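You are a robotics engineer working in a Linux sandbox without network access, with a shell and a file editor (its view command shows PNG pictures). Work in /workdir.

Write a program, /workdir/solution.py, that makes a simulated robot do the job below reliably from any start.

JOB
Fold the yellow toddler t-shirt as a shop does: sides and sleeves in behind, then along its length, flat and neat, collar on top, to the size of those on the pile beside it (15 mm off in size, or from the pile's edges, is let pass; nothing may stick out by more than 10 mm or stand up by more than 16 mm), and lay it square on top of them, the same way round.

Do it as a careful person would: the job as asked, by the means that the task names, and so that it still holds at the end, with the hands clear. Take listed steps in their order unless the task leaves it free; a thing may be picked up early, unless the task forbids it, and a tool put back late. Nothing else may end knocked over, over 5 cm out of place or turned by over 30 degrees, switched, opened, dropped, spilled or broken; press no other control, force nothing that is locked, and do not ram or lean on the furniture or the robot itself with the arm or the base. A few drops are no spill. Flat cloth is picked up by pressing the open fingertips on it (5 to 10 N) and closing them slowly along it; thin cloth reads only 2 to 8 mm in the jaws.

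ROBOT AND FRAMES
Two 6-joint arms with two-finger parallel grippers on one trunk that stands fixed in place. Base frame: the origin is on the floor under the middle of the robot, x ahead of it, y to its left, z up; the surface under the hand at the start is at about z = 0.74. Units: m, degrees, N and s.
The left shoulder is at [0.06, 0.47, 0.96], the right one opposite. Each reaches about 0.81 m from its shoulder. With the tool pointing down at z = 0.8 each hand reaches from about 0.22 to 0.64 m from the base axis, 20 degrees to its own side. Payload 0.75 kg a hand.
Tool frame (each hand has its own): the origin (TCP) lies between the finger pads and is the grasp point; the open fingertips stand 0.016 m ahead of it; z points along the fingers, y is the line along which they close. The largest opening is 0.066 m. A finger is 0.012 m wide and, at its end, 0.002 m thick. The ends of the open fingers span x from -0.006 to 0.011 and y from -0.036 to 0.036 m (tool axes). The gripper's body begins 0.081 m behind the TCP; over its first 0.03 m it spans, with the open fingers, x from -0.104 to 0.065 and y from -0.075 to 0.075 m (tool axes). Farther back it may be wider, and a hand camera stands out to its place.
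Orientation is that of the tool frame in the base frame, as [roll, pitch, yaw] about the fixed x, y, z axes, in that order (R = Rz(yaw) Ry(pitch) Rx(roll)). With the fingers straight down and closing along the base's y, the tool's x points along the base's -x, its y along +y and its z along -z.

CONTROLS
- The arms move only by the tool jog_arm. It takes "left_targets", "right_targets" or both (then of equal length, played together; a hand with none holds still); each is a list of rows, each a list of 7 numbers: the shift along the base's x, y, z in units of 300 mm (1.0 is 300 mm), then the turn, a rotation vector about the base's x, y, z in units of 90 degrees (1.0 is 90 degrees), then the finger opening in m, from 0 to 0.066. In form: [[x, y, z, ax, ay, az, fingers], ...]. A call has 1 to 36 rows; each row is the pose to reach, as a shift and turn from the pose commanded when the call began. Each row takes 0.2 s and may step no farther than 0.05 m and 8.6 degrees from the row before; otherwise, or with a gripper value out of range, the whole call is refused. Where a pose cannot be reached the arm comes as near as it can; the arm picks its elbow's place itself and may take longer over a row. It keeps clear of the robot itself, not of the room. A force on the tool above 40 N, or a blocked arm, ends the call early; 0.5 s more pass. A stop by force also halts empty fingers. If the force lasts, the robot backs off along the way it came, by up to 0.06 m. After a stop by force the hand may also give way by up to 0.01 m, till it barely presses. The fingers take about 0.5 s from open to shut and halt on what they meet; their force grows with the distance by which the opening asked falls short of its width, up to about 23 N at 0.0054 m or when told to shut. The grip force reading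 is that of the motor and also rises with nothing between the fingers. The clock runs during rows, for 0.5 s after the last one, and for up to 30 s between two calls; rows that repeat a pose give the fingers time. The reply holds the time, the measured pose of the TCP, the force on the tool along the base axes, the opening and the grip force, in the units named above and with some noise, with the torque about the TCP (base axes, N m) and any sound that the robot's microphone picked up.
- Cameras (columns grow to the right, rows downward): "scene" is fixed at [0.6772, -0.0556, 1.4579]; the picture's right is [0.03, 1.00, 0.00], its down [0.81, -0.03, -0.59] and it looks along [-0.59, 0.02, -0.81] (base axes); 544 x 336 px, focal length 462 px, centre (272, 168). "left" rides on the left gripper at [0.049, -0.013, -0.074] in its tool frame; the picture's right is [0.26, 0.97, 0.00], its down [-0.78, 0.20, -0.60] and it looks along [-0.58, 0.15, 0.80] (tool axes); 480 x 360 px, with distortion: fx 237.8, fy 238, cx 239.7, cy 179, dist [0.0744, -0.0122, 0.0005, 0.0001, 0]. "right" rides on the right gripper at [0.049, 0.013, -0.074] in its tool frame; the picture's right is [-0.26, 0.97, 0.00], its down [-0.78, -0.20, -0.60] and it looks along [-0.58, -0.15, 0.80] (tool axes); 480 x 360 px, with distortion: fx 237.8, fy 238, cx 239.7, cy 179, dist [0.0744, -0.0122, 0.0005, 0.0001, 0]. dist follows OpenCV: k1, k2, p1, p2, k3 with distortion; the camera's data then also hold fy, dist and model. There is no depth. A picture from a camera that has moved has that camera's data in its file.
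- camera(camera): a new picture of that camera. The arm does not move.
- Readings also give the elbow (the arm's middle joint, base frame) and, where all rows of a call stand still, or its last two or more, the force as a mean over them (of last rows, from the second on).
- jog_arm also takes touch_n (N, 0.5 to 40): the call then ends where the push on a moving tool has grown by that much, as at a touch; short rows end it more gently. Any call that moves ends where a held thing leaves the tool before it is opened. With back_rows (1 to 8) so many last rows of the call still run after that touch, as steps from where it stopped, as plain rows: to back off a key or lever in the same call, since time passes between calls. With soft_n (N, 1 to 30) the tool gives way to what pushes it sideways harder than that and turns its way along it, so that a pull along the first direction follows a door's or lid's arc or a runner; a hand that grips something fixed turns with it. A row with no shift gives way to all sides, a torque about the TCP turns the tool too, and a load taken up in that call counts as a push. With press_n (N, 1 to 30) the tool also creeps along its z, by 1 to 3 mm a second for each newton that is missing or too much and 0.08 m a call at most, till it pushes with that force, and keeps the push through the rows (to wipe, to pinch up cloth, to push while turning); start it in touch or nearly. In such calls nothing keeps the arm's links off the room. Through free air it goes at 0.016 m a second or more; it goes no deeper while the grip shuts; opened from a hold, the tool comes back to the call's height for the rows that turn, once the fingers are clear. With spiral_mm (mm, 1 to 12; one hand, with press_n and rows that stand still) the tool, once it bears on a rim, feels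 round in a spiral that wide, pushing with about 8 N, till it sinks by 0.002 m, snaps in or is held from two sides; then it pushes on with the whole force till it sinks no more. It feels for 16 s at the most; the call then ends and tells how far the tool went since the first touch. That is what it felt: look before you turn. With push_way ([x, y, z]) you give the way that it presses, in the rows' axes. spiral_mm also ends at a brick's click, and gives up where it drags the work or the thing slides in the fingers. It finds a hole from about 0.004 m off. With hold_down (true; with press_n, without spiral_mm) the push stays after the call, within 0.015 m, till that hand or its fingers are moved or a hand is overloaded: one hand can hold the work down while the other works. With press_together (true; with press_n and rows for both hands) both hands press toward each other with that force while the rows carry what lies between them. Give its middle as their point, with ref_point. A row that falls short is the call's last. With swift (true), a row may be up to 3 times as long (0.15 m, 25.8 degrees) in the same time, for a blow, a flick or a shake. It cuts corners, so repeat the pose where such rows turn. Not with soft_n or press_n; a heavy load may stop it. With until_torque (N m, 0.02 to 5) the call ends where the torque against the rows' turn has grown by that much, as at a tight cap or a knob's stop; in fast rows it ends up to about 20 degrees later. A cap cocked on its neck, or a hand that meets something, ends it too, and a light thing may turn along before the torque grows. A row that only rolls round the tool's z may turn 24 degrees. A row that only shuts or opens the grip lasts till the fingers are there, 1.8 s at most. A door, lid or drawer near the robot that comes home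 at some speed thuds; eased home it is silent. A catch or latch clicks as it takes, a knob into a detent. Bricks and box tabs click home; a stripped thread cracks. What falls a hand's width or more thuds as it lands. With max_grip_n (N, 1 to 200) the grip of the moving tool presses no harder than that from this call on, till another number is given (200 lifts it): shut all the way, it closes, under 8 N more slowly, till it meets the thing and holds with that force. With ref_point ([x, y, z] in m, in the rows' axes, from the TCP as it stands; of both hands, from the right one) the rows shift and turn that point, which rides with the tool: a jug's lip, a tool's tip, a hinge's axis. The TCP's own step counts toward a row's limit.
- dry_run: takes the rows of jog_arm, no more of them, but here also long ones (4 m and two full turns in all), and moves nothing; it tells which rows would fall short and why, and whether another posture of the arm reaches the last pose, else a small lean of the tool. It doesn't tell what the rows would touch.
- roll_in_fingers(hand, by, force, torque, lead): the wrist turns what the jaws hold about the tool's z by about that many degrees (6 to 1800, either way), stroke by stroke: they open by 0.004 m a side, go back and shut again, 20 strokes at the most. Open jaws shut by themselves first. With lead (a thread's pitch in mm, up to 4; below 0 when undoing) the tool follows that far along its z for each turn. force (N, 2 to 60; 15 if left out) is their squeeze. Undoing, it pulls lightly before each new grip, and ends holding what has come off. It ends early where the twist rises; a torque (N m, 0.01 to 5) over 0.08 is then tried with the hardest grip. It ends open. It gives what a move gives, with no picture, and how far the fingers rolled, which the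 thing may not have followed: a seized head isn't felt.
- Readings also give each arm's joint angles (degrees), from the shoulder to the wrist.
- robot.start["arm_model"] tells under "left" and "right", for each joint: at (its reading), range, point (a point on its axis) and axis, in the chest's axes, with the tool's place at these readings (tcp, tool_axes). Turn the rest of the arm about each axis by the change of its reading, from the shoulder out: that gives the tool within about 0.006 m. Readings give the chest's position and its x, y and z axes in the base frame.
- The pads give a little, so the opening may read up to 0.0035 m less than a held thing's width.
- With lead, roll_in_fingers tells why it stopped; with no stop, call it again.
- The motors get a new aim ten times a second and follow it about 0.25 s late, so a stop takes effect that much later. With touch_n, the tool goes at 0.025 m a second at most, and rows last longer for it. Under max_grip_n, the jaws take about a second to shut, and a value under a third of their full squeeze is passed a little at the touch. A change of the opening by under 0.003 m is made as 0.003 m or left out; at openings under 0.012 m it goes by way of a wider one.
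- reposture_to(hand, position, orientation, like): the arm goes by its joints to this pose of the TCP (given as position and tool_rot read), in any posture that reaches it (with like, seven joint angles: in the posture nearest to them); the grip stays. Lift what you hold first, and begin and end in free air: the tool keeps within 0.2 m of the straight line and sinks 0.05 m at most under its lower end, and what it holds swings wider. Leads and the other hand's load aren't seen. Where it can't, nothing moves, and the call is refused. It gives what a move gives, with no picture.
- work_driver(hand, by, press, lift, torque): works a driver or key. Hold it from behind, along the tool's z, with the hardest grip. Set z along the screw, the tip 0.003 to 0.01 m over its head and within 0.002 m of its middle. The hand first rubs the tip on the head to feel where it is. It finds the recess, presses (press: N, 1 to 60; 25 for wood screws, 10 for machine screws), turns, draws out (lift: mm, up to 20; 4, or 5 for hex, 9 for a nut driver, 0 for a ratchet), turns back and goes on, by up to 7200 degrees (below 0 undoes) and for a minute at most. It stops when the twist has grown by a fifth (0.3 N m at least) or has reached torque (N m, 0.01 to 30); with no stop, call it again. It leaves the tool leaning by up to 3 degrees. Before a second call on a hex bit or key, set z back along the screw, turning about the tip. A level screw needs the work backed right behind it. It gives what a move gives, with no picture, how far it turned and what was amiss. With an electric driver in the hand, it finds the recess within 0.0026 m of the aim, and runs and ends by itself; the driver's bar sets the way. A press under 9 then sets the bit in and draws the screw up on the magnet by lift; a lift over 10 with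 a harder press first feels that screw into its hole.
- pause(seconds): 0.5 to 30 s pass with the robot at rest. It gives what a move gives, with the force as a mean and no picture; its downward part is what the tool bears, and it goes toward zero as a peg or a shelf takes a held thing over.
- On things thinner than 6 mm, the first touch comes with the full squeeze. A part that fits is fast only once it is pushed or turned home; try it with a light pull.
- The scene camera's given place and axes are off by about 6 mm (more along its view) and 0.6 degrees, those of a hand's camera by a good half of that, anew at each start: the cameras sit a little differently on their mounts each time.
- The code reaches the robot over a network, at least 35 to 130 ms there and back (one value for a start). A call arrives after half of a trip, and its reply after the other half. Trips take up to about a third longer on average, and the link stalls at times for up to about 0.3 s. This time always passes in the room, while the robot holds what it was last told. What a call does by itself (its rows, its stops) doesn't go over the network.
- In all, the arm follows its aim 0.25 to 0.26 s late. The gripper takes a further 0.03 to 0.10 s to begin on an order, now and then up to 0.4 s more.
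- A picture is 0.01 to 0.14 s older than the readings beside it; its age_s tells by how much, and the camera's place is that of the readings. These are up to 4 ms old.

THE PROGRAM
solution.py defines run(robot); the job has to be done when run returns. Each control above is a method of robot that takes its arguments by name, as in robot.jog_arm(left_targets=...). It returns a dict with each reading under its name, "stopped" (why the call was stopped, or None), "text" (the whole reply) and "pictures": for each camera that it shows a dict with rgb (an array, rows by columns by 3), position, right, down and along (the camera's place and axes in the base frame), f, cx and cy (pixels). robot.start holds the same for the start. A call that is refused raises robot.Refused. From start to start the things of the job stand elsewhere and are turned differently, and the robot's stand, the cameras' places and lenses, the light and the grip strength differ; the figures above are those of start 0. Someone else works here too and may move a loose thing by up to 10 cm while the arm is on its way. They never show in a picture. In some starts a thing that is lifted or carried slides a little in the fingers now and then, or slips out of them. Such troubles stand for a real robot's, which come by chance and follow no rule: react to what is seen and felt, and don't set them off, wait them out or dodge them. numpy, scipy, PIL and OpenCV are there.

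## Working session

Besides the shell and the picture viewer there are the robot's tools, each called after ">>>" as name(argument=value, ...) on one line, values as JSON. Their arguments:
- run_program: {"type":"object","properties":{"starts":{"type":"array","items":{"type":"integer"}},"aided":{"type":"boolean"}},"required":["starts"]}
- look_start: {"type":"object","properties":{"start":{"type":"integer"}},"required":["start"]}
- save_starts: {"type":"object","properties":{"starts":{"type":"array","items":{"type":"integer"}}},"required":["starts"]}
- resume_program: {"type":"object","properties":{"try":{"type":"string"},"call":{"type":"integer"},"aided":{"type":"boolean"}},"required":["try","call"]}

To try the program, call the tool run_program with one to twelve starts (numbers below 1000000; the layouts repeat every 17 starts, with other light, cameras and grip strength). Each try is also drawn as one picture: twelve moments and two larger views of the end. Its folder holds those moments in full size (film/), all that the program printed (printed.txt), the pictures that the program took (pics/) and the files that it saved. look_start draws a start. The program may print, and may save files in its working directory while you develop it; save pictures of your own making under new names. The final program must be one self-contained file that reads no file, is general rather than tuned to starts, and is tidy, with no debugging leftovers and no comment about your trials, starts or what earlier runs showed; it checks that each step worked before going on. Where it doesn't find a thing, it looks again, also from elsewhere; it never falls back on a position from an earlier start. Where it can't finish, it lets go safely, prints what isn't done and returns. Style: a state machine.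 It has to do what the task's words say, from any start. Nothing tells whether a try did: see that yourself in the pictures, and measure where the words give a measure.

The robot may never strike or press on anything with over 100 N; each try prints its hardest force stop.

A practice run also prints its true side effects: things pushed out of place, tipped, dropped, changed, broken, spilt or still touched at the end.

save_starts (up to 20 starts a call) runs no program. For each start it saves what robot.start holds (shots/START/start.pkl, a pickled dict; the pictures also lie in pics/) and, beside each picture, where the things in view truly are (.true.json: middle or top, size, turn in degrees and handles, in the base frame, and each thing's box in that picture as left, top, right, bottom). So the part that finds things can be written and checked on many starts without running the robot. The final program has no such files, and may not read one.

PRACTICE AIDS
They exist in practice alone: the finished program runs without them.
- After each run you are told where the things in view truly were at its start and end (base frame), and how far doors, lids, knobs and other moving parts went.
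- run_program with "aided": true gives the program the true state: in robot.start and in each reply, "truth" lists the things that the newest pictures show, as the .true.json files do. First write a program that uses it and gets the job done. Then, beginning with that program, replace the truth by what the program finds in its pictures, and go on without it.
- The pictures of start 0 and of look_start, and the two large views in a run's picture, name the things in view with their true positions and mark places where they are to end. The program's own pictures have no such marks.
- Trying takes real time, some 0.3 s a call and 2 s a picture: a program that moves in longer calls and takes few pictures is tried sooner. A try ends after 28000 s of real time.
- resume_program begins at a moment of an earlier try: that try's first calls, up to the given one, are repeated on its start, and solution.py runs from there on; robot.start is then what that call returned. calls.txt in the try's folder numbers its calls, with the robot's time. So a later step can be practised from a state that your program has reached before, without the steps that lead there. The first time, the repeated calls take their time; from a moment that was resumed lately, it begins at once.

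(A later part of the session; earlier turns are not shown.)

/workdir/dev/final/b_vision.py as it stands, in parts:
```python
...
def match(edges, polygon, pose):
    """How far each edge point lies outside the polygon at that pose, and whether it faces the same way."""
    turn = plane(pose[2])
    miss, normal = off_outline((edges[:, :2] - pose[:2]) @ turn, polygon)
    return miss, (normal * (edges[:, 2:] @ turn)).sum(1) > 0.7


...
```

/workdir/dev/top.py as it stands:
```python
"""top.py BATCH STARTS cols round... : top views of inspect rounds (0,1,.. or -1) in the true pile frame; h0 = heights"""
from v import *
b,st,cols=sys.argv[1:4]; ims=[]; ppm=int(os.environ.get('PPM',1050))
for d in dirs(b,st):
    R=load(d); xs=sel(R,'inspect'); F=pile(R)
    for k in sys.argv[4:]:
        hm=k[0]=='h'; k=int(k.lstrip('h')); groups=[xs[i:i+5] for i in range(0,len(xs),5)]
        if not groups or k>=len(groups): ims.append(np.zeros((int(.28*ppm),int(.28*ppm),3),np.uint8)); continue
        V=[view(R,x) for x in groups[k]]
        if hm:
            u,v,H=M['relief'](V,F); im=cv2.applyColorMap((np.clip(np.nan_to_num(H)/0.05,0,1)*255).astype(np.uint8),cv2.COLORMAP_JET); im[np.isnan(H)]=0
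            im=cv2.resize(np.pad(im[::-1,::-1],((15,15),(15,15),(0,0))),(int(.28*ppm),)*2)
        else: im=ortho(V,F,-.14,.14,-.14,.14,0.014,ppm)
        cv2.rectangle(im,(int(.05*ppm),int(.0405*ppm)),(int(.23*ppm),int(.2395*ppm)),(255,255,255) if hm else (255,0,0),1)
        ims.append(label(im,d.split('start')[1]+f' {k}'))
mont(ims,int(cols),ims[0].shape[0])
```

>>> run_program(starts=[1632,1655,1674,1694,1714,1720,1735,1758,1777,1800,1804,1831], aided=true)

```text
start 1632: the program ran to its end; ended at 281 s after 210 calls; force stops 0; side effects: none; picture: runs/018_start1632/film.png
truly, at the start (base frame, m): yellow toddler t-shirt middle [0.416, 0.019, 0.742], its own corners (two of the hem, then the upper outer ends) [[0.245, -0.169, 0.742], [0.185, 0.126, 0.743], [0.469, 0.265, 0.743], [0.56, -0.187, 0.743]], the middle of its top edge [0.592, 0.055, 0.742], 100% lying open; folded blue t-shirt middle [0.438, -0.461, 0.77], turned -94.0 degrees; folded green t-shirt middle [0.443, -0.468, 0.75], turned -96.0 degrees
truly, at the end (base frame, m): yellow toddler t-shirt middle [0.424, -0.444, 0.792], its own corners (two of the hem, then the upper outer ends) [[0.514, -0.406, 0.79], [0.509, -0.442, 0.794], [0.45, -0.383, 0.796], [0.456, -0.485, 0.79]], the middle of its top edge [0.522, -0.443, 0.798], 25% lying open; folded blue t-shirt middle [0.439, -0.441, 0.77], turned -92.0 degrees; folded green t-shirt middle [0.443, -0.462, 0.75], turned -96.0 degrees
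Not done: the shirt's size is off; the shirt is not square on the pile.

start 1655: the program ran to its end; ended at 297 s after 219 calls; force stops 0; side effects: none; picture: runs/018_start1655/film.png
truly, at the start (base frame, m): yellow toddler t-shirt middle [0.458, 0.035, 0.742], its own corners (two of the hem, then the upper outer ends) [[0.218, -0.048, 0.742], [0.308, 0.239, 0.743], [0.624, 0.224, 0.743], [0.487, -0.215, 0.743]], the middle of its top edge [0.631, -0.019, 0.742], 100% lying open; folded blue t-shirt middle [0.516, -0.366, 0.77], turned -107.0 degrees; folded green t-shirt middle [0.516, -0.375, 0.75], turned -110.0 degrees
truly, at the end (base frame, m): yellow toddler t-shirt middle [0.527, -0.341, 0.792], its own corners (two of the hem, then the upper outer ends) [[0.633, -0.331, 0.789], [0.595, -0.413, 0.789], [0.56, -0.312, 0.792], [0.529, -0.381, 0.788]], the middle of its top edge [0.616, -0.372, 0.785], 28% lying open; folded blue t-shirt middle [0.527, -0.343, 0.77], turned -105.0 degrees; folded green t-shirt middle [0.518, -0.375, 0.75], turned -109.0 degrees
Not done: the shirt is not square on the pile.

start 1674: the program ran to its end; ended at 272 s after 209 calls; force stops 0; side effects: none; picture: runs/018_start1674/film.png
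truly, at the start (base frame, m): yellow toddler t-shirt middle [0.421, 0.048, 0.742], its own corners (two of the hem, then the upper outer ends) [[0.266, -0.153, 0.742], [0.182, 0.136, 0.743], [0.453, 0.298, 0.743], [0.582, -0.145, 0.743]], the middle of its top edge [0.594, 0.099, 0.742], 100% lying open; folded blue t-shirt middle [0.298, -0.39, 0.77], turned -118.0 degrees; folded green t-shirt middle [0.295, -0.398, 0.75], turned -121.0 degrees
truly, at the end (base frame, m): yellow toddler t-shirt middle [0.308, -0.357, 0.792], its own corners (two of the hem, then the upper outer ends) [[0.426, -0.346, 0.79], [0.374, -0.432, 0.791], [0.351, -0.337, 0.791], [0.325, -0.393, 0.786]], the middle of its top edge [0.388, -0.407, 0.795], 28% lying open; folded blue t-shirt middle [0.312, -0.348, 0.77], turned -111.0 degrees; folded green t-shirt middle [0.31, -0.357, 0.75], turned -114.0 degrees
Not done: the shirt is not square on the pile.

start 1694: the program ran to its end; ended at 270 s after 211 calls; force stops 0; side effects: none; picture: runs/018_start1694/film.png
truly, at the start (base frame, m): yellow toddler t-shirt middle [0.486, -0.068, 0.742], its own corners (two of the hem, then the upper outer ends) [[0.288, -0.227, 0.742], [0.274, 0.074, 0.743], [0.577, 0.167, 0.743], [0.597, -0.293, 0.743]], the middle of its top edge [0.666, -0.06, 0.742], 100% lying open; folded blue t-shirt middle [0.48, -0.498, 0.77], turned -118.0 degrees; folded green t-shirt middle [0.478, -0.506, 0.75], turned -120.0 degrees
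truly, at the end (base frame, m): yellow toddler t-shirt middle [0.479, -0.494, 0.793], its own corners (two of the hem, then the upper outer ends) [[0.597, -0.507, 0.791], [0.543, -0.561, 0.792], [0.52, -0.467, 0.795], [0.477, -0.539, 0.803]], the middle of its top edge [0.556, -0.541, 0.787], 26% lying open; folded blue t-shirt middle [0.481, -0.499, 0.77], turned -118.0 degrees; folded green t-shirt middle [0.477, -0.506, 0.75], turned -120.0 degrees
Not done: the shirt's size is off; the shirt is not square on the pile.

start 1714: the program ran to its end; ended at 280 s after 215 calls; force stops 0; side effects: none; picture: runs/018_start1714/film.png
truly, at the start (base frame, m): yellow toddler t-shirt middle [0.496, 0.034, 0.742], its own corners (two of the hem, then the upper outer ends) [[0.255, -0.047, 0.742], [0.348, 0.24, 0.742], [0.664, 0.222, 0.743], [0.522, -0.217, 0.743]], the middle of its top edge [0.668, -0.022, 0.742], 100% lying open
truly, at the end (base frame, m): yellow toddler t-shirt middle [0.514, -0.376, 0.792], its own corners (two of the hem, then the upper outer ends) [[0.624, -0.355, 0.789], [0.605, -0.413, 0.791], [0.541, -0.324, 0.797], [0.53, -0.423, 0.79]], the middle of its top edge [0.605, -0.386, 0.791], 27% lying open; folded blue t-shirt middle [0.517, -0.393, 0.77], turned -97.0 degrees; folded green t-shirt middle [0.523, -0.373, 0.75], turned -95.0 degrees
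Not done: the shirt's size is off; the shirt is not square on the pile.

start 1720: the program ran to its end; ended at 263 s after 204 calls; force stops 0; side effects: none; picture: runs/018_start1720/film.png
truly, at the start (base frame, m): yellow toddler t-shirt middle [0.436, 0.039, 0.742], its own corners (two of the hem, then the upper outer ends) [[0.209, -0.076, 0.742], [0.258, 0.221, 0.742], [0.573, 0.25, 0.743], [0.498, -0.204, 0.743]], the middle of its top edge [0.613, 0.01, 0.742], 100% lying open; folded blue t-shirt middle [0.5, -0.384, 0.77], turned -70.0 degrees; folded green t-shirt middle [0.508, -0.385, 0.75], turned -73.0 degrees
truly, at the end (base frame, m): yellow toddler t-shirt middle [0.494, -0.386, 0.793], its own corners (two of the hem, then the upper outer ends) [[0.576, -0.327, 0.79], [0.58, -0.375, 0.794], [0.501, -0.34, 0.798], [0.53, -0.416, 0.795]], the middle of its top edge [0.585, -0.359, 0.787], 25% lying open; folded blue t-shirt middle [0.501, -0.384, 0.77], turned -70.0 degrees; folded green t-shirt middle [0.508, -0.385, 0.75], turned -73.0 degrees
Not done: the shirt's size is off; the shirt is not square on the pile; the shirt is not flat.

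start 1735: the program ran to its end; ended at 269 s after 199 calls; force stops 0; side effects: none; picture: runs/018_start1735/film.png
truly, at the start (base frame, m): yellow toddler t-shirt middle [0.439, -0.004, 0.742], its own corners (two of the hem, then the upper outer ends) [[0.238, -0.16, 0.742], [0.23, 0.141, 0.742], [0.533, 0.229, 0.743], [0.546, -0.231, 0.743]], the middle of its top edge [0.619, 0.001, 0.742], 100% lying open; folded blue t-shirt middle [0.45, -0.418, 0.77], turned -73.0 degrees; folded green t-shirt middle [0.457, -0.419, 0.75], turned -76.0 degrees
truly, at the end (base frame, m): yellow toddler t-shirt middle [0.452, -0.413, 0.792], its own corners (two of the hem, then the upper outer ends) [[0.537, -0.339, 0.789], [0.545, -0.41, 0.796], [0.465, -0.364, 0.794], [0.484, -0.446, 0.791]], the middle of its top edge [0.542, -0.385, 0.789], 27% lying open; folded blue t-shirt middle [0.449, -0.414, 0.77], turned -71.0 degrees; folded green t-shirt middle [0.458, -0.42, 0.75], turned -75.0 degrees
Not done: the shirt is not square on the pile; the shirt is not flat.

start 1758: the program ran to its end; ended at 267 s after 205 calls; force stops 0; side effects: none; picture: runs/018_start1758/film.png
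truly, at the start (base frame, m): yellow toddler t-shirt middle [0.411, 0.018, 0.742], its own corners (two of the hem, then the upper outer ends) [[0.202, -0.127, 0.742], [0.21, 0.174, 0.742], [0.518, 0.245, 0.743], [0.506, -0.215, 0.743]], the middle of its top edge [0.591, 0.013, 0.742], 100% lying open; folded blue t-shirt middle [0.337, -0.364, 0.77], turned -73.0 degrees; folded green t-shirt middle [0.345, -0.364, 0.75], turned -75.0 degrees
truly, at the end (base frame, m): yellow toddler t-shirt middle [0.329, -0.357, 0.792], its own corners (two of the hem, then the upper outer ends) [[0.396, -0.262, 0.788], [0.429, -0.369, 0.79], [0.349, -0.31, 0.792], [0.371, -0.357, 0.785]], the middle of its top edge [0.42, -0.327, 0.788], 28% lying open; folded blue t-shirt middle [0.338, -0.36, 0.77], turned -74.0 degrees; folded green t-shirt middle [0.345, -0.363, 0.75], turned -76.0 degrees
Not done: the shirt is not square on the pile; the shirt is not flat.

start 1777: the program ran to its end; ended at 280 s after 204 calls; force stops 0; side effects: none; picture: runs/018_start1777/film.png
truly, at the start (base frame, m): yellow toddler t-shirt middle [0.445, 0.024, 0.742], its own corners (two of the hem, then the upper outer ends) [[0.23, -0.113, 0.742], [0.251, 0.188, 0.742], [0.561, 0.246, 0.743], [0.53, -0.213, 0.743]], the middle of its top edge [0.624, 0.011, 0.742], 100% lying open; folded blue t-shirt middle [0.484, -0.399, 0.77], turned -100.0 degrees; folded green t-shirt middle [0.488, -0.406, 0.75], turned -102.0 degrees
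truly, at the end (base frame, m): yellow toddler t-shirt middle [0.476, -0.387, 0.794], its own corners (two of the hem, then the upper outer ends) [[0.574, -0.363, 0.791], [0.551, -0.423, 0.796], [0.506, -0.345, 0.794], [0.494, -0.423, 0.786]], the middle of its top edge [0.568, -0.416, 0.787], 26% lying open; folded blue t-shirt middle [0.484, -0.406, 0.77], turned -100.0 degrees; folded green t-shirt middle [0.487, -0.41, 0.75], turned -102.0 degrees
Not done: the shirt's size is off; the shirt is not square on the pile.

start 1800: the program ran to its end; ended at 278 s after 206 calls; force stops 0; side effects: none; picture: runs/018_start1800/film.png
truly, at the start (base frame, m): yellow toddler t-shirt middle [0.412, -0.064, 0.742], its own corners (two of the hem, then the upper outer ends) [[0.208, -0.216, 0.742], [0.206, 0.086, 0.742], [0.512, 0.167, 0.743], [0.513, -0.29, 0.742]], the middle of its top edge [0.592, -0.063, 0.742], 100% lying open; folded blue t-shirt middle [0.518, -0.367, 0.772], turned -71.0 degrees; folded green t-shirt middle [0.525, -0.366, 0.751], turned -74.0 degrees
truly, at the end (base frame, m): yellow toddler t-shirt middle [0.512, -0.372, 0.793], its own corners (two of the hem, then the upper outer ends) [[0.6, -0.3, 0.789], [0.612, -0.376, 0.793], [0.521, -0.339, 0.791], [0.535, -0.392, 0.794]], the middle of its top edge [0.597, -0.339, 0.805], 27% lying open; folded blue t-shirt middle [0.522, -0.384, 0.77], turned -73.0 degrees; folded green t-shirt middle [0.527, -0.375, 0.75], turned -75.0 degrees
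The shirt lies folded on the pile.

start 1804: the program ran to its end; ended at 279 s after 202 calls; force stops 0; side effects: none; picture: runs/018_start1804/film.png
truly, at the start (base frame, m): yellow toddler t-shirt middle [0.39, -0.081, 0.742], its own corners (two of the hem, then the upper outer ends) [[0.179, -0.224, 0.742], [0.191, 0.077, 0.742], [0.5, 0.145, 0.743], [0.482, -0.315, 0.743]], the middle of its top edge [0.57, -0.088, 0.742], 100% lying open; folded blue t-shirt middle [0.399, -0.503, 0.77], turned -109.0 degrees; folded green t-shirt middle [0.399, -0.512, 0.75], turned -112.0 degrees
truly, at the end (base frame, m): yellow toddler t-shirt middle [0.403, -0.495, 0.792], its own corners (two of the hem, then the upper outer ends) [[0.509, -0.491, 0.789], [0.48, -0.543, 0.796], [0.445, -0.467, 0.801], [0.415, -0.542, 0.79]], the middle of its top edge [0.492, -0.53, 0.787], 26% lying open; folded blue t-shirt middle [0.4, -0.503, 0.77], turned -110.0 degrees; folded green t-shirt middle [0.399, -0.512, 0.75], turned -112.0 degrees
Not done: the shirt's size is off; the shirt is not square on the pile.

start 1831: the program ran to its end; ended at 264 s after 208 calls; force stops 0; side effects: none; picture: runs/018_start1831/film.png
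truly, at the start (base frame, m): yellow toddler t-shirt middle [0.461, 0.031, 0.742], its own corners (two of the hem, then the upper outer ends) [[0.254, -0.117, 0.742], [0.258, 0.184, 0.742], [0.565, 0.26, 0.743], [0.559, -0.201, 0.743]], the middle of its top edge [0.641, 0.029, 0.742], 100% lying open; folded blue t-shirt middle [0.379, -0.396, 0.77], turned -117.0 degrees; folded green t-shirt middle [0.376, -0.405, 0.75], turned -120.0 degrees
truly, at the end (base frame, m): yellow toddler t-shirt middle [0.378, -0.389, 0.792], its own corners (two of the hem, then the upper outer ends) [[0.492, -0.387, 0.79], [0.45, -0.467, 0.789], [0.415, -0.363, 0.8], [0.385, -0.428, 0.789]], the middle of its top edge [0.464, -0.428, 0.788], 28% lying open; folded blue t-shirt middle [0.379, -0.396, 0.77], turned -117.0 degrees; folded green t-shirt middle [0.376, -0.405, 0.75], turned -120.0 degrees
Not done: the shirt is not square on the pile.
```

```bash
cd /workdir/runs; for d in $(ls -d 018_start* | sort -t t -k3 -n); do echo "== $d $(head -1 $d/log.txt | cut -c1-100)"; grep -h "^    T \|PINCH\|LIFTED\|SLID" $d/log.txt | awk '/SLID/{p=1} p' | grep -v "drag\|push\|T end" | sed 's/ pile \[.*//; s/ own .*//' | cut -c1-210; done
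```

```text
== 018_start1632 {'RESERVE': 0.0, 'PACK_GRIP': -0.002, 'PACK_GATHER': 0.03, 'PAT_DEPTH': 0.005, 'SHEAR': 0.009, 'TEST
    SLID [-5, -3] 3.4 top 35 c [-13, -4, 12] box [[81, 84, 7], [-97, 70, 6], [-97, -79, 18], [84, -80, 5]] neck [88, 8, 2]
    SLID [2, 0] -0.2 top 35 c [-7, -1, 12] box [[-88, 79, 6], [-96, -71, 18], [84, -82, 4], [91, 82, 6]] neck [94, 5, 2]
    PINCH [('right', 0.0061, [-2, -6, -5])]
    LIFTED 0.0045 left 0.00 table 1.00 u -2 scoop 8
    T hanging top 147 c [-12, 62, 59] neck [84, 66, 47] hem [[70, 74], [65, 50]] box [[-99, 62, 26], [-100, 85, 6], [79, 23, 105], [91, 99, 8]]
    T held v -53 du 0 lean 45.0 o 0.004 top 83 c [-14, 2, 18] neck [81, 12, 11] hem [[67, 40], [64, 5]] box [[-51, -64, 51], [-109, 48, 6], [73, -77, 5], [64, 97, 6]]
    T released top 73 c [-15, -1, 16] neck [81, 11, 10] hem [[67, 40], [64, 5]] box [[-57, -80, 51], [-109, 48, 7], [86, -64, 28], [65, 95, 7]]
    T inspected top 73 c [-15, -1, 16] neck [81, 11, 10] hem [[67, 40], [64, 5]] box [[-57, -80, 51], [-109, 48, 7], [86, -64, 28], [65, 95, 7]]
    T inspected top 36 c [-18, -4, 12] neck [79, 10, 8] hem [[67, 39], [64, 4]] box [[-87, -93, 24], [-102, 59, 9], [75, -79, 2], [59, 93, 8]]
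== 018_start1655 {'RESERVE': 0.02, 'PACK_GRIP': -0.002, 'PACK_GATHER': 0.03, 'PAT_DEPTH': 0.005, 'SHEAR': 0.009, 'TES
    SLID [-4, 6] 3.3 top 40 c [-11, 0, 11] box [[-91, 81, 14], [-89, -91, 23], [83, -80, 8], [79, 89, 10]] neck [89, 7, 2]
    SLID [2, 3] -0.2 top 41 c [-7, -1, 11] box [[-82, 84, 14], [-89, -87, 22], [83, -86, 8], [88, 84, 10]] neck [95, 0, 2]
    PINCH [('right', 0.0054, [-3, -6, -5])]
    LIFTED 0.0048 left 0.00 table 1.00 u -2 scoop 4
    T hanging top 132 c [-4, 81, 41] neck [87, 67, 28] hem [[88, 85], [69, 40]] box [[-89, 97, -14], [-76, 117, 6], [70, 8, 100], [107, 95, -11]]
    T held v -38 du 0 lean 0.0 o 0.0048 top 57 c [-7, 39, 12] neck [85, 39, 3] hem [[87, 71], [66, -9]] box [[-74, -34, 42], [-78, 124, -10], [74, -45, 22], [90, 114, -5]]
    T held v -68 du 2 lean 0.0 o 0.0048 top 56 c [-6, 12, 15] neck [87, 16, 5] hem [[85, 51], [70, -32]] box [[-71, -67, 39], [-92, 94, 3], [80, -70, 20], [79, 101, 11]]
    T held v -76 du 0 lean 0.0 o 0.0048 top 56 c [-7, 4, 15] neck [88, 6, 7] hem [[85, 41], [70, -41]] box [[-74, -74, 38], [-92, 88, 6], [77, -79, 20], [79, 92, 15]]
    T released top 45 c [-8, 2, 14] neck [88, 4, 6] hem [[85, 40], [72, -43]] box [[-78, -83, 19], [-91, 87, 6], [77, -82, 16], [80, 90, 16]]
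    T inspected top 45 c [-8, 2, 14] neck [88, 4, 6] hem [[85, 40], [72, -43]] box [[-78, -83, 19], [-91, 87, 6], [77, -82, 16], [80, 90, 16]]
    T inspected top 32 c [-10, 1, 12] neck [86, 5, 4] hem [[86, 40], [74, -45]] box [[-82, -85, 5], [-93, 86, 7], [77, -82, 10], [88, 82, 8]]
== 018_start1674 {'RESERVE': 0.0, 'PACK_GRIP': -0.002, 'PACK_GATHER': 0.035, 'PAT_DEPTH': 0.005, 'SHEAR': 0.009, 'TES
    SLID [-3, 3] 0.0 top 34 c [-8, 3, 11] box [[-89, 89, 13], [-93, -83, 15], [84, -82, 28], [83, 93, 9]] neck [91, 8, 2]
    PINCH [('right', 0.0071, [-5, -9, -4])]
    LIFTED 0.0066 left 0.14 table 0.31 u -2 scoop 8
    T hanging top 140 c [-4, 71, 50] neck [91, 68, 47] hem [[87, 89], [79, 33]] box [[-92, 89, -5], [-58, 115, -5], [64, -7, 101], [105, 92, 4]]
    T held v -54 du 0 lean 31.499999999999996 o 0.0065 top 66 c [-6, 16, 16] neck [88, 14, 12] hem [[89, 71], [79, -24]] box [[-69, -63, 47], [-88, 94, -1], [67, -74, 7], [91, 98, 5]]
    T released top 55 c [-7, 12, 14] neck [87, 12, 12] hem [[89, 71], [80, -24]] box [[-79, -71, 35], [-88, 94, -1], [77, -68, 8], [91, 98, 5]]
    T inspected top 55 c [-7, 12, 14] neck [87, 12, 12] hem [[89, 71], [80, -24]] box [[-79, -71, 35], [-88, 94, -1], [77, -68, 8], [91, 98, 5]]
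    T inspected top 31 c [-8, 11, 11] neck [86, 11, 12] hem [[92, 70], [78, -26]] box [[-94, -74, 14], [-91, 94, 3], [78, -71, 7], [92, 97, 4]]
== 018_start1694 {'RESERVE': 0.02, 'PACK_GRIP': -0.002, 'PACK_GATHER': 0.035, 'PAT_DEPTH': 0.005, 'SHEAR': 0.009, 'TE
    SLID [-3, -1] 1.3 top 36 c [-10, -1, 12] box [[-85, 85, 14], [-89, -83, 26], [94, -73, 15], [73, 88, 10]] neck [85, 5, 2]
    PINCH [('right', 0.0068, [-3, -4, -6])]
    LIFTED 0.0065 left 0.00 table 0.08 u -2 scoop 8
    T hanging top 149 c [-5, 81, 56] neck [86, 81, 47] hem [[96, 88], [73, 61]] box [[-77, 79, 27], [-82, 112, -18], [81, 39, 89], [102, 106, 4]]
    T held v -32 du 0 lean 45.0 o 0.0063 top 76 c [-7, 26, 18] neck [85, 30, 9] hem [[96, 60], [72, 1]] box [[-68, -38, 60], [-80, 102, 18], [79, -66, 11], [87, 107, 14]]
    T held v -54 du -3 lean 45.0 o 0.0063 top 74 c [-7, 13, 18] neck [85, 19, 11] hem [[96, 53], [74, -13]] box [[-74, -54, 56], [-81, 92, 24], [81, -72, 7], [96, 90, -4]]
    T held v -63 du -7 lean 45.0 o 0.0063 top 73 c [-9, 4, 18] neck [83, 9, 10] hem [[95, 44], [73, -21]] box [[-76, -64, 55], [-83, 82, 25], [81, -82, 7], [95, 81, -1]]
    T released top 57 c [-10, 2, 15] neck [83, 7, 9] hem [[95, 44], [73, -24]] box [[-70, -87, 32], [-84, 81, 26], [82, -82, 6], [95, 81, -1]]
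    T inspected top 57 c [-10, 2, 15] neck [83, 7, 9] hem [[95, 44], [73, -24]] box [[-70, -87, 32], [-84, 81, 26], [82, -82, 6], [95, 81, -1]]
    T inspected top 31 c [-17, -1, 11] neck [76, 4, 8] hem [[90, 47], [70, -26]] box [[-97, -87, 14], [-91, 80, 23], [78, -82, 8], [90, 83, 0]]
== 018_start1714 {'RESERVE': 0.0, 'PACK_GRIP': 0.006, 'PACK_GATHER': 0.03, 'PAT_DEPTH': 0.005, 'SHEAR': 0.009, 'TESTS
    SLID [-4, -4] 0.6 top 37 c [-10, -9, 11] box [[82, 72, 5], [-94, 73, 10], [-94, -88, 9], [86, -88, 26]] neck [87, -5, 2]
    PINCH [('right', 0.005, [2, -4, -7])]
    LIFTED 0.0047 left 0.00 table 0.64 u 6 scoop 8
    T hanging top 143 c [-5, 63, 58] neck [86, 61, 48] hem [[88, 69], [83, 28]] box [[-93, 86, 5], [-84, 104, -2], [42, -17, 83], [98, 91, 8]]
    T held v -54 du 0 lean 45.0 o 0.0043 top 73 c [-7, -6, 17] neck [85, 3, 14] hem [[91, 34], [84, -27]] box [[-65, -68, 51], [-99, 57, 13], [63, -88, 11], [84, 76, 9]]
    T released top 61 c [-8, -9, 16] neck [85, 3, 14] hem [[91, 34], [84, -27]] box [[-73, -86, 49], [-99, 57, 13], [76, -76, 36], [84, 76, 9]]
    T inspected top 61 c [-8, -9, 16] neck [85, 3, 14] hem [[91, 34], [84, -27]] box [[-73, -86, 49], [-99, 57, 13], [76, -76, 36], [84, 76, 9]]
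    T inspected top 30 c [-12, -14, 12] neck [81, -1, 13] hem [[90, 30], [84, -33]] box [[-88, -98, 19], [-104, 54, 12], [68, -95, 12], [83, 73, 8]]
== 018_start1720 {'RESERVE': 0.02, 'PACK_GRIP': 0.006, 'PACK_GATHER': 0.03, 'PAT_DEPTH': 0.005, 'SHEAR': 0.009, 'TEST
    SLID [0, 2] -0.8 top 31 c [-6, 2, 11] box [[89, 84, 10], [-87, 85, 18], [-97, -75, 13], [84, -86, 7]] neck [95, 0, 2]
    PINCH [('right', 0.006, [1, -8, -4])]
    LIFTED 0.0054 left 0.00 table 1.00 u 6 scoop 8
    T hanging top 141 c [-6, 78, 57] neck [91, 77, 51] hem [[85, 83], [77, 63]] box [[-88, 82, 16], [-79, 111, -5], [77, 28, 128], [106, 99, 7]]
    T held v -37 du 0 lean 45.0 o 0.0053 top 67 c [-7, 22, 17] neck [90, 23, 7] hem [[86, 53], [76, -7]] box [[-77, -48, 53], [-93, 95, 0], [71, -71, 13], [86, 105, 19]]
    T held v -54 du 0 lean 45.0 o 0.0053 top 66 c [-5, 12, 17] neck [92, 15, 8] hem [[88, 46], [78, -16]] box [[-78, -60, 50], [-93, 87, 7], [73, -79, 11], [87, 97, 20]]
    T held v -63 du 0 lean 45.0 o 0.0053 top 66 c [-5, 5, 17] neck [92, 7, 8] hem [[89, 37], [78, -24]] box [[-78, -67, 49], [-92, 79, 9], [74, -87, 11], [88, 88, 21]]
    T released top 43 c [-5, 3, 14] neck [93, 6, 7] hem [[89, 37], [79, -26]] box [[-83, -79, 19], [-92, 79, 9], [76, -87, 7], [88, 86, 24]]
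    T inspected top 43 c [-5, 3, 14] neck [93, 6, 7] hem [[89, 37], [79, -26]] box [[-83, -79, 19], [-92, 79, 9], [76, -87, 7], [88, 86, 24]]
    T inspected top 31 c [-8, 3, 12] neck [88, 5, 7] hem [[89, 36], [78, -24]] box [[-92, -78, 15], [-95, 79, 8], [76, -86, 9], [80, 90, 17]]
== 018_start1735 {'RESERVE': 0.0, 'PACK_GRIP': 0.006, 'PACK_GATHER': 0.035, 'PAT_DEPTH': 0.008, 'SHEAR': 0.009, 'TEST
    SLID [-2, -1] 1.2 top 36 c [-8, -3, 12] box [[82, 86, 8], [-87, 79, 24], [-93, -81, 21], [83, -87, 4]] neck [92, 1, 2]
    PINCH [('right', 0.0065, [-1, -6, -5])]
    LIFTED 0.0062 left 0.00 table 0.05 u 6 scoop 8
    T hanging top 144 c [-1, 64, 62] neck [92, 54, 55] hem [[96, 68], [82, 43]] box [[-77, 55, 86], [-72, 112, -3], [84, 15, 115], [94, 109, 1]]
    T held v -51 du 0 lean 45.0 o 0.0062 top 70 c [-4, -4, 18] neck [89, -7, 9] hem [[96, 23], [77, -32]] box [[-73, -69, 55], [-84, 71, 7], [75, -94, 20], [98, 63, 9]]
    T released top 54 c [-5, -8, 15] neck [90, -8, 9] hem [[96, 23], [79, -33]] box [[-83, -86, 31], [-85, 71, 8], [76, -96, 3], [98, 63, 9]]
    T inspected top 54 c [-5, -8, 15] neck [90, -8, 9] hem [[96, 23], [79, -33]] box [[-83, -86, 31], [-85, 71, 8], [76, -96, 3], [98, 63, 9]]
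    T inspected top 31 c [-8, -10, 11] neck [87, -6, 10] hem [[94, 29], [78, -34]] box [[-94, -87, 13], [-87, 70, 5], [77, -98, 5], [95, 67, 1]]
== 018_start1758 {'RESERVE': 0.02, 'PACK_GRIP': 0.006, 'PACK_GATHER': 0.035, 'PAT_DEPTH': 0.008, 'SHEAR': 0.009, 'TES
    SLID [-2, -1] -1.0 top 32 c [-9, -1, 11] box [[84, 84, 10], [-94, 83, 19], [-100, -77, 11], [79, -88, 4]] neck [90, 0, 2]
    PINCH [('right', 0.007, [2, -9, -7])]
    LIFTED 0.0065 left 0.00 table 1.00 u 6 scoop 8
    T hanging top 146 c [-8, 84, 50] neck [87, 80, 39] hem [[77, 106], [74, 56]] box [[-102, 97, -10], [-83, 115, 20], [72, 22, 111], [99, 106, -5]]
    T held v -33 du 0 lean 45.0 o 0.0065 top 82 c [-8, 37, 15] neck [85, 47, 4] hem [[77, 100], [75, 0]] box [[-29, -46, 48], [-101, 95, -7], [76, -53, 12], [68, 127, -19]]
    T held v -63 du -9 lean 45.0 o 0.0065 top 81 c [-14, 13, 17] neck [80, 17, 7] hem [[74, 78], [70, -29]] box [[-49, -69, 54], [-104, 81, 3], [73, -77, 8], [61, 112, 0]]
    T held v -72 du -13 lean 45.0 o 0.0065 top 80 c [-18, 4, 17] neck [76, 10, 7] hem [[70, 69], [67, -36]] box [[-53, -77, 53], [-106, 73, 3], [69, -85, 8], [60, 106, 8]]
    T released top 61 c [-18, 1, 14] neck [76, 9, 8] hem [[70, 69], [67, -37]] box [[-76, -88, 37], [-107, 71, 3], [68, -88, 3], [67, 100, 1]]
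    T inspected top 61 c [-18, 1, 14] neck [76, 9, 8] hem [[70, 69], [67, -37]] box [[-76, -88, 37], [-107, 71, 3], [68, -88, 3], [67, 100, 1]]
    T inspected top 31 c [-22, 0, 11] neck [71, 11, 8] hem [[66, 72], [67, -37]] box [[-105, -90, 22], [-110, 71, 0], [69, -87, 5], [63, 101, 0]]
== 018_start1777 {'RESERVE': 0.0, 'PACK_GRIP': -0.002, 'PACK_GATHER': 0.03, 'PAT_DEPTH': 0.008, 'SHEAR': 0.009, 'TEST
    SLID [-6, 1] 2.0 top 38 c [-14, 3, 12] box [[-96, 86, 9], [-94, -85, 15], [81, -78, 5], [82, 87, 4]] neck [88, 9, 2]
    PINCH [('right', 0.0068, [1, -4, -6])]
    LIFTED 0.0065 left 0.00 table 0.04 u -2 scoop 8
    T hanging top 141 c [-8, 72, 50] neck [88, 65, 41] hem [[77, 89], [70, 50]] box [[-90, 78, 19], [-91, 104, -12], [78, 10, 106], [101, 91, -3]]
    T held v -55 du 0 lean 45.0 o 0.0061 top 70 c [-9, 13, 16] neck [88, 14, 6] hem [[79, 55], [70, -14]] box [[-71, -61, 58], [-94, 88, 5], [70, -77, 12], [81, 101, 17]]
    T released top 57 c [-9, 11, 14] neck [88, 13, 6] hem [[79, 55], [71, -15]] box [[-78, -76, 37], [-94, 88, 5], [73, -80, 11], [75, 107, 11]]
    T inspected top 57 c [-9, 11, 14] neck [88, 13, 6] hem [[79, 55], [71, -15]] box [[-78, -76, 37], [-94, 88, 5], [73, -80, 11], [75, 107, 11]]
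    T inspected top 32 c [-12, 9, 11] neck [86, 13, 7] hem [[77, 56], [69, -14]] box [[-88, -81, 8], [-97, 89, 7], [74, -79, 10], [69, 108, 9]]
== 018_start1800 {'RESERVE': 0.02, 'PACK_GRIP': -0.002, 'PACK_GATHER': 0.03, 'PAT_DEPTH': 0.008, 'SHEAR': 0.009, 'TES
    SLID [-3, 0] 0.0 top 36 c [-11, 1, 12] box [[80, 86, 8], [-95, 81, 23], [-97, -81, 16], [82, -85, 25]] neck [88, 0, 2]
    PINCH [('right', 0.0068, [2, -8, -4])]
    LIFTED 0.0065 left 0.00 table 0.47 u -2 scoop 8
    T hanging top 144 c [-6, 82, 52] neck [88, 74, 45] hem [[91, 88], [78, 67]] box [[-85, 86, 1], [-91, 108, -21], [85, 52, 62], [102, 98, 1]]
    T held v -38 du 0 lean 45.0 o 0.0062 top 71 c [-6, 26, 16] neck [89, 28, 8] hem [[93, 71], [82, -17]] box [[-64, -37, 58], [-89, 103, 10], [78, -70, 15], [81, 113, 2]]
    T held v -60 du 1 lean 45.0 o 0.0062 top 70 c [-4, 13, 18] neck [90, 16, 8] hem [[94, 61], [84, -29]] box [[-65, -55, 54], [-89, 90, 19], [79, -81, 7], [91, 93, 1]]
    T held v -69 du 0 lean 45.0 o 0.0062 top 69 c [-5, 5, 18] neck [89, 7, 8] hem [[94, 52], [84, -38]] box [[-72, -58, 59], [-90, 81, 19], [79, -90, 7], [89, 89, -6]]
    T released top 47 c [-6, 1, 13] neck [90, 7, 8] hem [[94, 52], [85, -40]] box [[-81, -79, 26], [-90, 80, 19], [80, -91, 2], [89, 89, -5]]
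    T inspected top 47 c [-6, 1, 13] neck [90, 7, 8] hem [[94, 52], [85, -40]] box [[-81, -79, 26], [-90, 80, 19], [80, -91, 2], [89, 89, -5]]
    T inspected top 31 c [-9, 1, 11] neck [84, 11, 8] hem [[94, 51], [84, -39]] box [[-94, -80, 13], [-94, 80, 14], [80, -90, 2], [89, 89, -4]]
== 018_start1804 {'RESERVE': 0.0, 'PACK_GRIP': -0.002, 'PACK_GATHER': 0.035, 'PAT_DEPTH': 0.008, 'SHEAR': 0.009, 'TES
    SLID [-3, -3] 1.5 top 33 c [-10, -2, 11] box [[-92, 84, 8], [-93, -87, 14], [83, -82, 5], [86, 83, 3]] neck [90, 5, 2]
    PINCH [('right', 0.0073, [-2, -7, -7])]
    LIFTED 0.0066 left 0.00 table 1.00 u -2 scoop 8
    T hanging top 149 c [-8, 68, 58] neck [88, 64, 43] hem [[76, 76], [74, 48]] box [[-92, 73, 29], [-94, 100, -1], [83, 19, 107], [99, 99, 6]]
    T held v -50 du 0 lean 45.0 o 0.0065 top 80 c [-13, 0, 17] neck [84, 14, 9] hem [[72, 39], [68, -11]] box [[-73, -56, 37], [-106, 63, 2], [70, -86, 6], [67, 96, 14]]
    T released top 65 c [-13, -5, 15] neck [84, 13, 7] hem [[72, 39], [71, -14]] box [[-69, -88, 48], [-106, 63, 2], [72, -89, 1], [68, 95, 16]]
    T inspected top 65 c [-13, -5, 15] neck [84, 13, 7] hem [[72, 39], [71, -14]] box [[-69, -88, 49], [-106, 63, 2], [72, -89, 2], [68, 95, 16]]
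    T inspected top 31 c [-16, -8, 11] neck [82, 11, 7] hem [[72, 37], [70, -16]] box [[-89, -96, 25], [-109, 62, 2], [71, -91, 2], [61, 94, 8]]
== 018_start1831 {'RESERVE': 0.02, 'PACK_GRIP': -0.002, 'PACK_GATHER': 0.035, 'PAT_DEPTH': 0.008, 'SHEAR': 0.009, 'TE
    SLID [-2, 1] 0.7 top 36 c [-7, 0, 11] box [[-89, 86, 15], [-84, -86, 18], [85, -87, 26], [94, 77, 17]] neck [90, 8, 2]
    PINCH [('right', 0.0073, [-3, -4, -4])]
    LIFTED 0.0069 left 0.00 table 1.00 u -2 scoop 8
    T hanging top 146 c [-3, 81, 54] neck [89, 81, 48] hem [[88, 91], [84, 63]] box [[-87, 84, -12], [-80, 112, -3], [80, 41, 55], [104, 99, 1]]
    T held v -35 du 0 lean 45.0 o 0.0069 top 77 c [-8, 25, 16] neck [87, 26, 7] hem [[87, 70], [83, -24]] box [[-58, -47, 59], [-91, 103, 6], [77, -73, 11], [81, 112, 4]]
    T held v -56 du 1 lean 45.0 o 0.0069 top 76 c [-8, 13, 17] neck [87, 17, 8] hem [[85, 64], [86, -30]] box [[-57, -66, 57], [-92, 91, 13], [83, -87, 9], [78, 104, 9]]
    T held v -65 du -2 lean 45.0 o 0.0069 top 76 c [-9, 4, 17] neck [85, 7, 8] hem [[85, 54], [84, -40]] box [[-61, -75, 56], [-94, 83, 15], [81, -96, 8], [78, 95, 11]]
    T released top 57 c [-10, 2, 13] neck [85, 7, 8] hem [[84, 54], [84, -40]] box [[-69, -88, 26], [-95, 82, 15], [81, -97, 5], [78, 93, -1]]
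    T inspected top 57 c [-10, 2, 13] neck [85, 7, 8] hem [[84, 54], [84, -40]] box [[-69, -88, 26], [-95, 82, 15], [81, -97, 5], [78, 93, -1]]
    T inspected top 31 c [-13, -1, 11] neck [83, 5, 8] hem [[84, 53], [85, -41]] box [[-91, -87, 15], [-99, 78, 17], [80, -98, 4], [78, 93, 0]]
```

```bash
cd /workdir/runs; cat > /workdir/dev/tests18.py <<'E'
import re,glob,ast,numpy as np
for d in sorted(glob.glob('/workdir/runs/018_start*'),key=lambda d:int(d.split('start')[1])):
    prev=None; print('==',d[-4:])
    for l in open(d+'/log.txt'):
        if not l.startswith('    T '): continue
        m=re.match(r"    T (.*?) top (\d+) c (\[.*?\]) neck (\[.*?\]) hem (\[\[.*?\]\]) box (\[\[.*?\]\]) pile \[(.*?)\] (.*)",l)
        tag=m[1]; c=np.array(eval(m[3])); n=np.array(eval(m[4])); P=np.array(m[7].split(),float); yaw=float(m[8]); top=int(m[2])
        R=np.array([[np.cos(np.radians(yaw)),-np.sin(np.radians(yaw))],[np.sin(np.radians(yaw)),np.cos(np.radians(yaw))]])
        cur=(c,n,P,yaw,R)
        if prev and tag[0]=='(':
            c0,n0,P0,y0,R0=prev
            print(f"  {tag[:105]:105s} dc {(c-c0)[:2]} dneck {(n-n0)[:2]} top {top} dpile {np.round(1000*(P-P0)@R0).astype(int)} {yaw-y0:.0f}")
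        prev=cur
E
python3 /workdir/dev/tests18.py | sed "s/'//g; s/drag, //; s/  */ /g"
```

```text
== 1632
 (0.025, 0, V, 3, 0, -0.015, 0) F 13.1 7.3 z 11 moved [0, -15] dc [ 0 -3] dneck [ 1 -6] top 33 dpile [0 0] 0
 (-0.015, 0, U, 7, 0.015, 0, 0) F 20.6 13.1 z 10 moved [15, 0] dc [5 0] dneck [ 7 -4] top 34 dpile [0 0] 0
 (-0.015, 0, V, 12, 0, 0.015, 0) F 28.2 16.3 z 11 moved [0, 16] dc [ 1 10] dneck [ 1 10] top 35 dpile [0 0] 0
 (-0.015, 0, S, 3, -0.015, 0, 0) F 12.6 1.5 z 11 moved [-13, 1] dc [-1 -1] dneck [-4 0] top 34 dpile [0 0] 0
 (-0.015, 0, V, 7, 0, 0, -10) F 20.9 12.2 z 10 moved [-2, -1] dc [0 0] dneck [ 0 -1] top 35 dpile [0 0] 0
 (push, 1, 0.015, 0.004) dc [-1 -6] dneck [-1 -4] top 34 dpile [0 0] 0
 (push, -1, 0.015, 0.004) dc [-1 0] dneck [ 0 -4] top 34 dpile [ 0 20] 2
== 1655
 (0.025, 0, V, 7, 0, -0.015, 0) F 17.2 5.6 z 11 moved [-1, -15] dc [ 1 -5] dneck [ -1 -10] top 33 dpile [0 0] 0
 (-0.015, 0, U, 12, 0.015, 0, 0) F 20.7 16.9 z 9 moved [16, 4] dc [10 2] dneck [11 2] top 33 dpile [0 0] 0
 (-0.015, 0, V, 3, 0, 0.015, 0) F 7.4 4.0 z 10 moved [2, 14] dc [0 6] dneck [1 5] top 33 dpile [0 0] 0
 (-0.015, 0, S, 7, -0.015, 0, 0) F 13.5 3.3 z 10 moved [-14, -1] dc [-3 0] dneck [-4 -2] top 34 dpile [0 0] 0
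 (-0.015, 0, V, 12, 0, 0, -10) F 21.3 20.5 z 8 moved [-1, 2] dc [1 1] dneck [-1 -2] top 34 dpile [0 0] 0
 (push, 1, 0.015, 0.004) dc [ 0 -3] dneck [ 0 -1] top 36 dpile [ 3 -11] 2
 (push, -1, 0.015, 0.004) dc [0 0] dneck [ 1 -2] top 35 dpile [ 2 37] 0
== 1674
 (0.025, 0, U, 12, 0, -0.015, 0) F 29.0 2.3 z 9 moved [0, -14] dc [ 0 -4] dneck [ -1 -11] top 31 dpile [0 0] 0
 (-0.015, 0, V, 3, 0.015, 0, 0) F 20.1 7.2 z 9 moved [16, 1] dc [10 1] dneck [9 1] top 31 dpile [0 0] 0
 (-0.015, 0, U, 7, 0, 0.015, 0) F 24.4 15.6 z 9 moved [4, 14] dc [2 9] dneck [3 8] top 32 dpile [1 0] 0
 (-0.015, 0, V, 12, -0.015, 0, 0) F 29.7 3.1 z 10 moved [-13, 1] dc [-5 0] dneck [-5 -3] top 32 dpile [0 0] 0
 (-0.015, 0, V, 3, 0, 0, -10) F 13.8 8.8 z 9 moved [-1, -1] dc [-1 -1] dneck [-3 -4] top 33 dpile [0 0] 0
 (push, 1, 0.015, 0.004) dc [ 0 -1] dneck [0 0] top 35 dpile [ 1 -10] -1
 (push, -1, 0.015, 0.004) dc [ 1 -25] dneck [ 3 -30] top 34 dpile [-10 53] 8
== 1694
 (0.025, 0, U, 3, 0, -0.015, 0) F 10.2 1.5 z 11 moved [-2, -13] dc [ 1 -2] dneck [-1 -6] top 32 dpile [0 0] 0
 (-0.015, 0, V, 7, 0.015, 0, 0) F 14.2 11.9 z 10 moved [18, 2] dc [10 0] dneck [10 0] top 34 dpile [1 0] 0
 (-0.015, 0, U, 12, 0, 0.015, 0) F 21.1 15.1 z 9 moved [7, 13] dc [4 9] dneck [7 7] top 34 dpile [0 0] 0
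 (-0.015, 0, V, 3, -0.015, 0, 0) F 9.9 -0.1 z 12 moved [-13, -1] dc [-2 0] dneck [-5 0] top 35 dpile [0 0] 0
 (-0.015, 0, V, 7, 0, 0, -10) F 17.3 11.3 z 10 moved [-1, -1] dc [-1 -2] dneck [-2 -4] top 34 dpile [0 0] 0
 (push, 1, 0.015, 0.004) dc [ 1 -5] dneck [ 1 -5] top 39 dpile [0 0] 0
 (push, -1, 0.015, 0.004) dc [0 4] dneck [0 2] top 38 dpile [ 0 -1] 0
== 1714
 (0.025, 0, V, 7, 0, -0.015, 0) F 13.1 6.1 z 12 moved [1, -17] dc [ 0 -2] dneck [ -2 -11] top 32 dpile [ 0 -1] 0
 (-0.015, 0, U, 12, 0.015, 0, 0) F 21.4 18.8 z 10 moved [16, 2] dc [9 1] dneck [10 2] top 32 dpile [0 0] 0
 (-0.015, 0, V, 3, 0, 0.015, 0) F 8.2 3.6 z 12 moved [0, 18] dc [0 2] dneck [0 7] top 31 dpile [0 1] 0
 (-0.015, 0, U, 7, -0.015, 0, 0) F 17.2 2.9 z 11 moved [-13, -2] dc [-3 0] dneck [-7 0] top 32 dpile [0 0] 0
 (-0.015, 0, V, 12, 0, 0, -10) F 19.0 23.1 z 10 moved [2, 3] dc [0 0] dneck [ 2 -5] top 31 dpile [1 0] 0
 (push, 1, 0.015, 0.004) dc [0 2] dneck [0 3] top 31 dpile [ -1 -36] -6
 (push, -1, 0.015, 0.004) dc [ 1 28] dneck [ 2 23] top 30 dpile [0 0] 0
== 1720
 (0.025, 0, V, 12, 0, -0.015, 0) F 20.2 11.4 z 7 moved [5, -15] dc [ 0 -3] dneck [ 0 -8] top 31 dpile [1 0] 0
 (-0.015, 0, U, 3, 0.015, 0, 0) F 7.4 3.3 z 9 moved [15, -1] dc [6 0] dneck [9 0] top 32 dpile [0 0] 0
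 (-0.015, 0, V, 7, 0, 0.015, 0) F 13.4 3.8 z 9 moved [0, 17] dc [-1 2] dneck [-3 3] top 30 dpile [0 0] 0
 (-0.015, 0, U, 12, -0.015, 0, 0) F 18.7 4.0 z 8 moved [-12, 1] dc [-5 1] dneck [-10 -3] top 30 dpile [0 0] 0
 (-0.015, 0, V, 3, 0, 0, -10) F 9.1 7.9 z 9 moved [-2, 0] dc [0 0] dneck [1 0] top 29 dpile [0 0] 0
 (push, 1, 0.015, 0.004) dc [ 0 -4] dneck [ 2 -4] top 35 dpile [0 0] 0
 (push, -1, 0.015, 0.004) dc [1 2] dneck [0 2] top 35 dpile [0 0] 0
== 1735
 (0.025, 0, U, 3, 0, -0.015, 0) F 9.4 3.9 z 11 moved [1, -14] dc [ 1 -3] dneck [ 1 -7] top 31 dpile [0 0] 0
 (-0.015, 0, V, 7, 0.015, 0, 0) F 19.6 15.7 z 10 moved [16, -2] dc [10 -1] dneck [10 -1] top 32 dpile [1 0] 0
 (-0.015, 0, U, 12, 0, 0.015, 0) F 20.9 11.1 z 10 moved [2, 17] dc [ 2 13] dneck [ 2 12] top 33 dpile [0 0] 0
 (-0.015, 0, S, 3, -0.015, 0, 0) F 10.8 0.5 z 11 moved [-14, 0] dc [-1 0] dneck [-1 0] top 34 dpile [0 0] 0
 (-0.015, 0, V, 7, 0, 0, -10) F 16.5 14.4 z 10 moved [0, -1] dc [ 0 -1] dneck [-2 -3] top 33 dpile [0 0] 0
 (push, 1, 0.015, 0.004) dc [ 0 -2] dneck [ 1 -1] top 35 dpile [ 0 -9] 0
 (push, -1, 0.015, 0.004) dc [-1 4] dneck [-1 3] top 35 dpile [-1 14] 2
== 1758
 (0.025, 0, U, 7, 0, -0.015, 0) F 21.2 9.9 z 8 moved [-1, -15] dc [-1 -2] dneck [ 0 -10] top 30 dpile [0 0] 0
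 (-0.015, 0, V, 12, 0.015, 0, 0) F 31.7 25.4 z 8 moved [17, 0] dc [15 -1] dneck [15 1] top 31 dpile [1 0] 0
 (-0.015, 0, U, 3, 0, 0.015, 0) F 17.8 7.7 z 10 moved [1, 15] dc [1 8] dneck [3 9] top 32 dpile [0 0] 0
 (-0.015, 0, S, 7, -0.015, 0, 0) F 17.4 0.4 z 10 moved [-13, 0] dc [-1 0] dneck [-4 0] top 33 dpile [0 0] 0
 (-0.015, 0, V, 12, 0, 0, -10) F 24.5 20.1 z 8 moved [-1, 0] dc [0 0] dneck [ 0 -3] top 31 dpile [0 0] 0
 (push, 1, 0.015, 0.004) dc [ 0 -3] dneck [ 2 -2] top 37 dpile [0 0] 0
 (push, -1, 0.015, 0.004) dc [0 3] dneck [1 3] top 37 dpile [1 4] -1
== 1777
 (0.025, 0, V, 12, 0, -0.015, 0) F 22.4 8.4 z 11 moved [0, -13] dc [ 1 -3] dneck [ 0 -11] top 32 dpile [0 0] 0
 (-0.015, 0, U, 3, 0.015, 0, 0) F 11.6 4.6 z 11 moved [16, 2] dc [1 0] dneck [2 1] top 33 dpile [1 0] 0
 (-0.015, 0, V, 7, 0, 0.015, 0) F 19.3 8.6 z 10 moved [3, 15] dc [1 8] dneck [2 9] top 34 dpile [0 0] 0
 (-0.015, 0, U, 12, -0.015, 0, 0) F 22.3 6.3 z 10 moved [-14, -1] dc [-3 -2] dneck [-9 -7] top 34 dpile [0 0] 0
 (-0.015, 0, V, 3, 0, 0, -10) F 13.2 9.2 z 11 moved [0, 0] dc [0 0] dneck [1 0] top 32 dpile [0 0] 0
 (push, 1, 0.015, 0.004) dc [ 0 -2] dneck [ 1 -3] top 36 dpile [ 0 -8] 0
 (push, -1, 0.015, 0.004) dc [1 7] dneck [1 3] top 39 dpile [0 1] 0
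== 1800
 (0.025, 0, V, 3, 0, -0.015, 0) F 7.6 4.0 z 9 moved [2, -15] dc [ 1 -6] dneck [ 2 -13] top 33 dpile [0 0] 0
 (-0.015, 0, U, 7, 0.015, 0, 0) F 10.7 7.1 z 8 moved [17, -1] dc [4 0] dneck [6 0] top 35 dpile [0 0] 0
 (-0.015, 0, V, 12, 0, 0.015, 0) F 17.8 10.3 z 7 moved [2, 15] dc [ 2 10] dneck [0 9] top 33 dpile [0 0] 0
 (-0.015, 0, U, 3, -0.015, 0, 0) F 9.1 1.3 z 9 moved [-14, 1] dc [-4 0] dneck [-9 -1] top 34 dpile [0 0] 0
 (-0.015, 0, V, 7, 0, 0, -10) F 13.6 12.5 z 7 moved [1, 0] dc [1 1] dneck [ 0 -1] top 34 dpile [0 0] 0
 (push, 1, 0.015, 0.004) dc [ 0 -2] dneck [ 3 -1] top 35 dpile [ -2 -18] -2
 (push, -1, 0.015, 0.004) dc [-1 10] dneck [-1 17] top 38 dpile [0 0] 0
== 1804
 (0.025, 0, U, 7, 0, -0.015, 0) F 17.9 4.0 z 11 moved [0, -14] dc [ 0 -3] dneck [ -2 -13] top 32 dpile [0 0] 0
 (-0.015, 0, V, 12, 0.015, 0, 0) F 35.5 27.5 z 10 moved [18, 2] dc [15 1] dneck [15 4] top 29 dpile [1 0] 0
 (-0.015, 0, U, 3, 0, 0.015, 0) F 14.7 7.7 z 11 moved [3, 14] dc [ 3 10] dneck [3 8] top 30 dpile [0 0] 0
 (-0.015, 0, V, 7, -0.015, 0, 0) F 26.8 2.7 z 12 moved [-15, -1] dc [-4 -1] dneck [-6 -2] top 30 dpile [0 0] 0
 (-0.015, 0, V, 12, 0, 0, -10) F 26.7 25.0 z 11 moved [0, 0] dc [ 0 -1] dneck [-1 -5] top 30 dpile [0 0] -1
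 (push, 1, 0.015, 0.004) dc [ 1 -3] dneck [ 3 -3] top 35 dpile [0 0] 0
 (push, -1, 0.015, 0.004) dc [ 1 14] dneck [2 6] top 34 dpile [0 0] 0
== 1831
 (0.025, 0, U, 12, 0, -0.015, 0) F 20.6 8.1 z 7 moved [0, -13] dc [ 0 -4] dneck [-2 -5] top 30 dpile [0 0] 0
 (-0.015, 0, V, 3, 0.015, 0, 0) F 16.9 9.2 z 9 moved [16, 2] dc [11 3] dneck [11 2] top 31 dpile [0 0] 0
 (-0.015, 0, U, 7, 0, 0.015, 0) F 15.6 13.7 z 8 moved [3, 15] dc [1 6] dneck [5 9] top 35 dpile [0 0] 0
 (-0.015, 0, V, 12, -0.015, 0, 0) F 25.4 3.9 z 9 moved [-13, 0] dc [-4 -1] dneck [-8 0] top 32 dpile [0 0] 0
 (-0.015, 0, V, 3, 0, 0, -10) F 9.7 6.5 z 8 moved [0, -1] dc [0 0] dneck [-1 -4] top 32 dpile [0 0] 0
 (push, 1, 0.015, 0.004) dc [ 1 -3] dneck [ 1 -2] top 35 dpile [0 0] 0
 (push, -1, 0.015, 0.004) dc [0 6] dneck [1 5] top 35 dpile [0 0] 0
```

```bash
cd /workdir/dev; PPM=1000 python3 top.py 018 all 6 1
```

```text
(no output)
```

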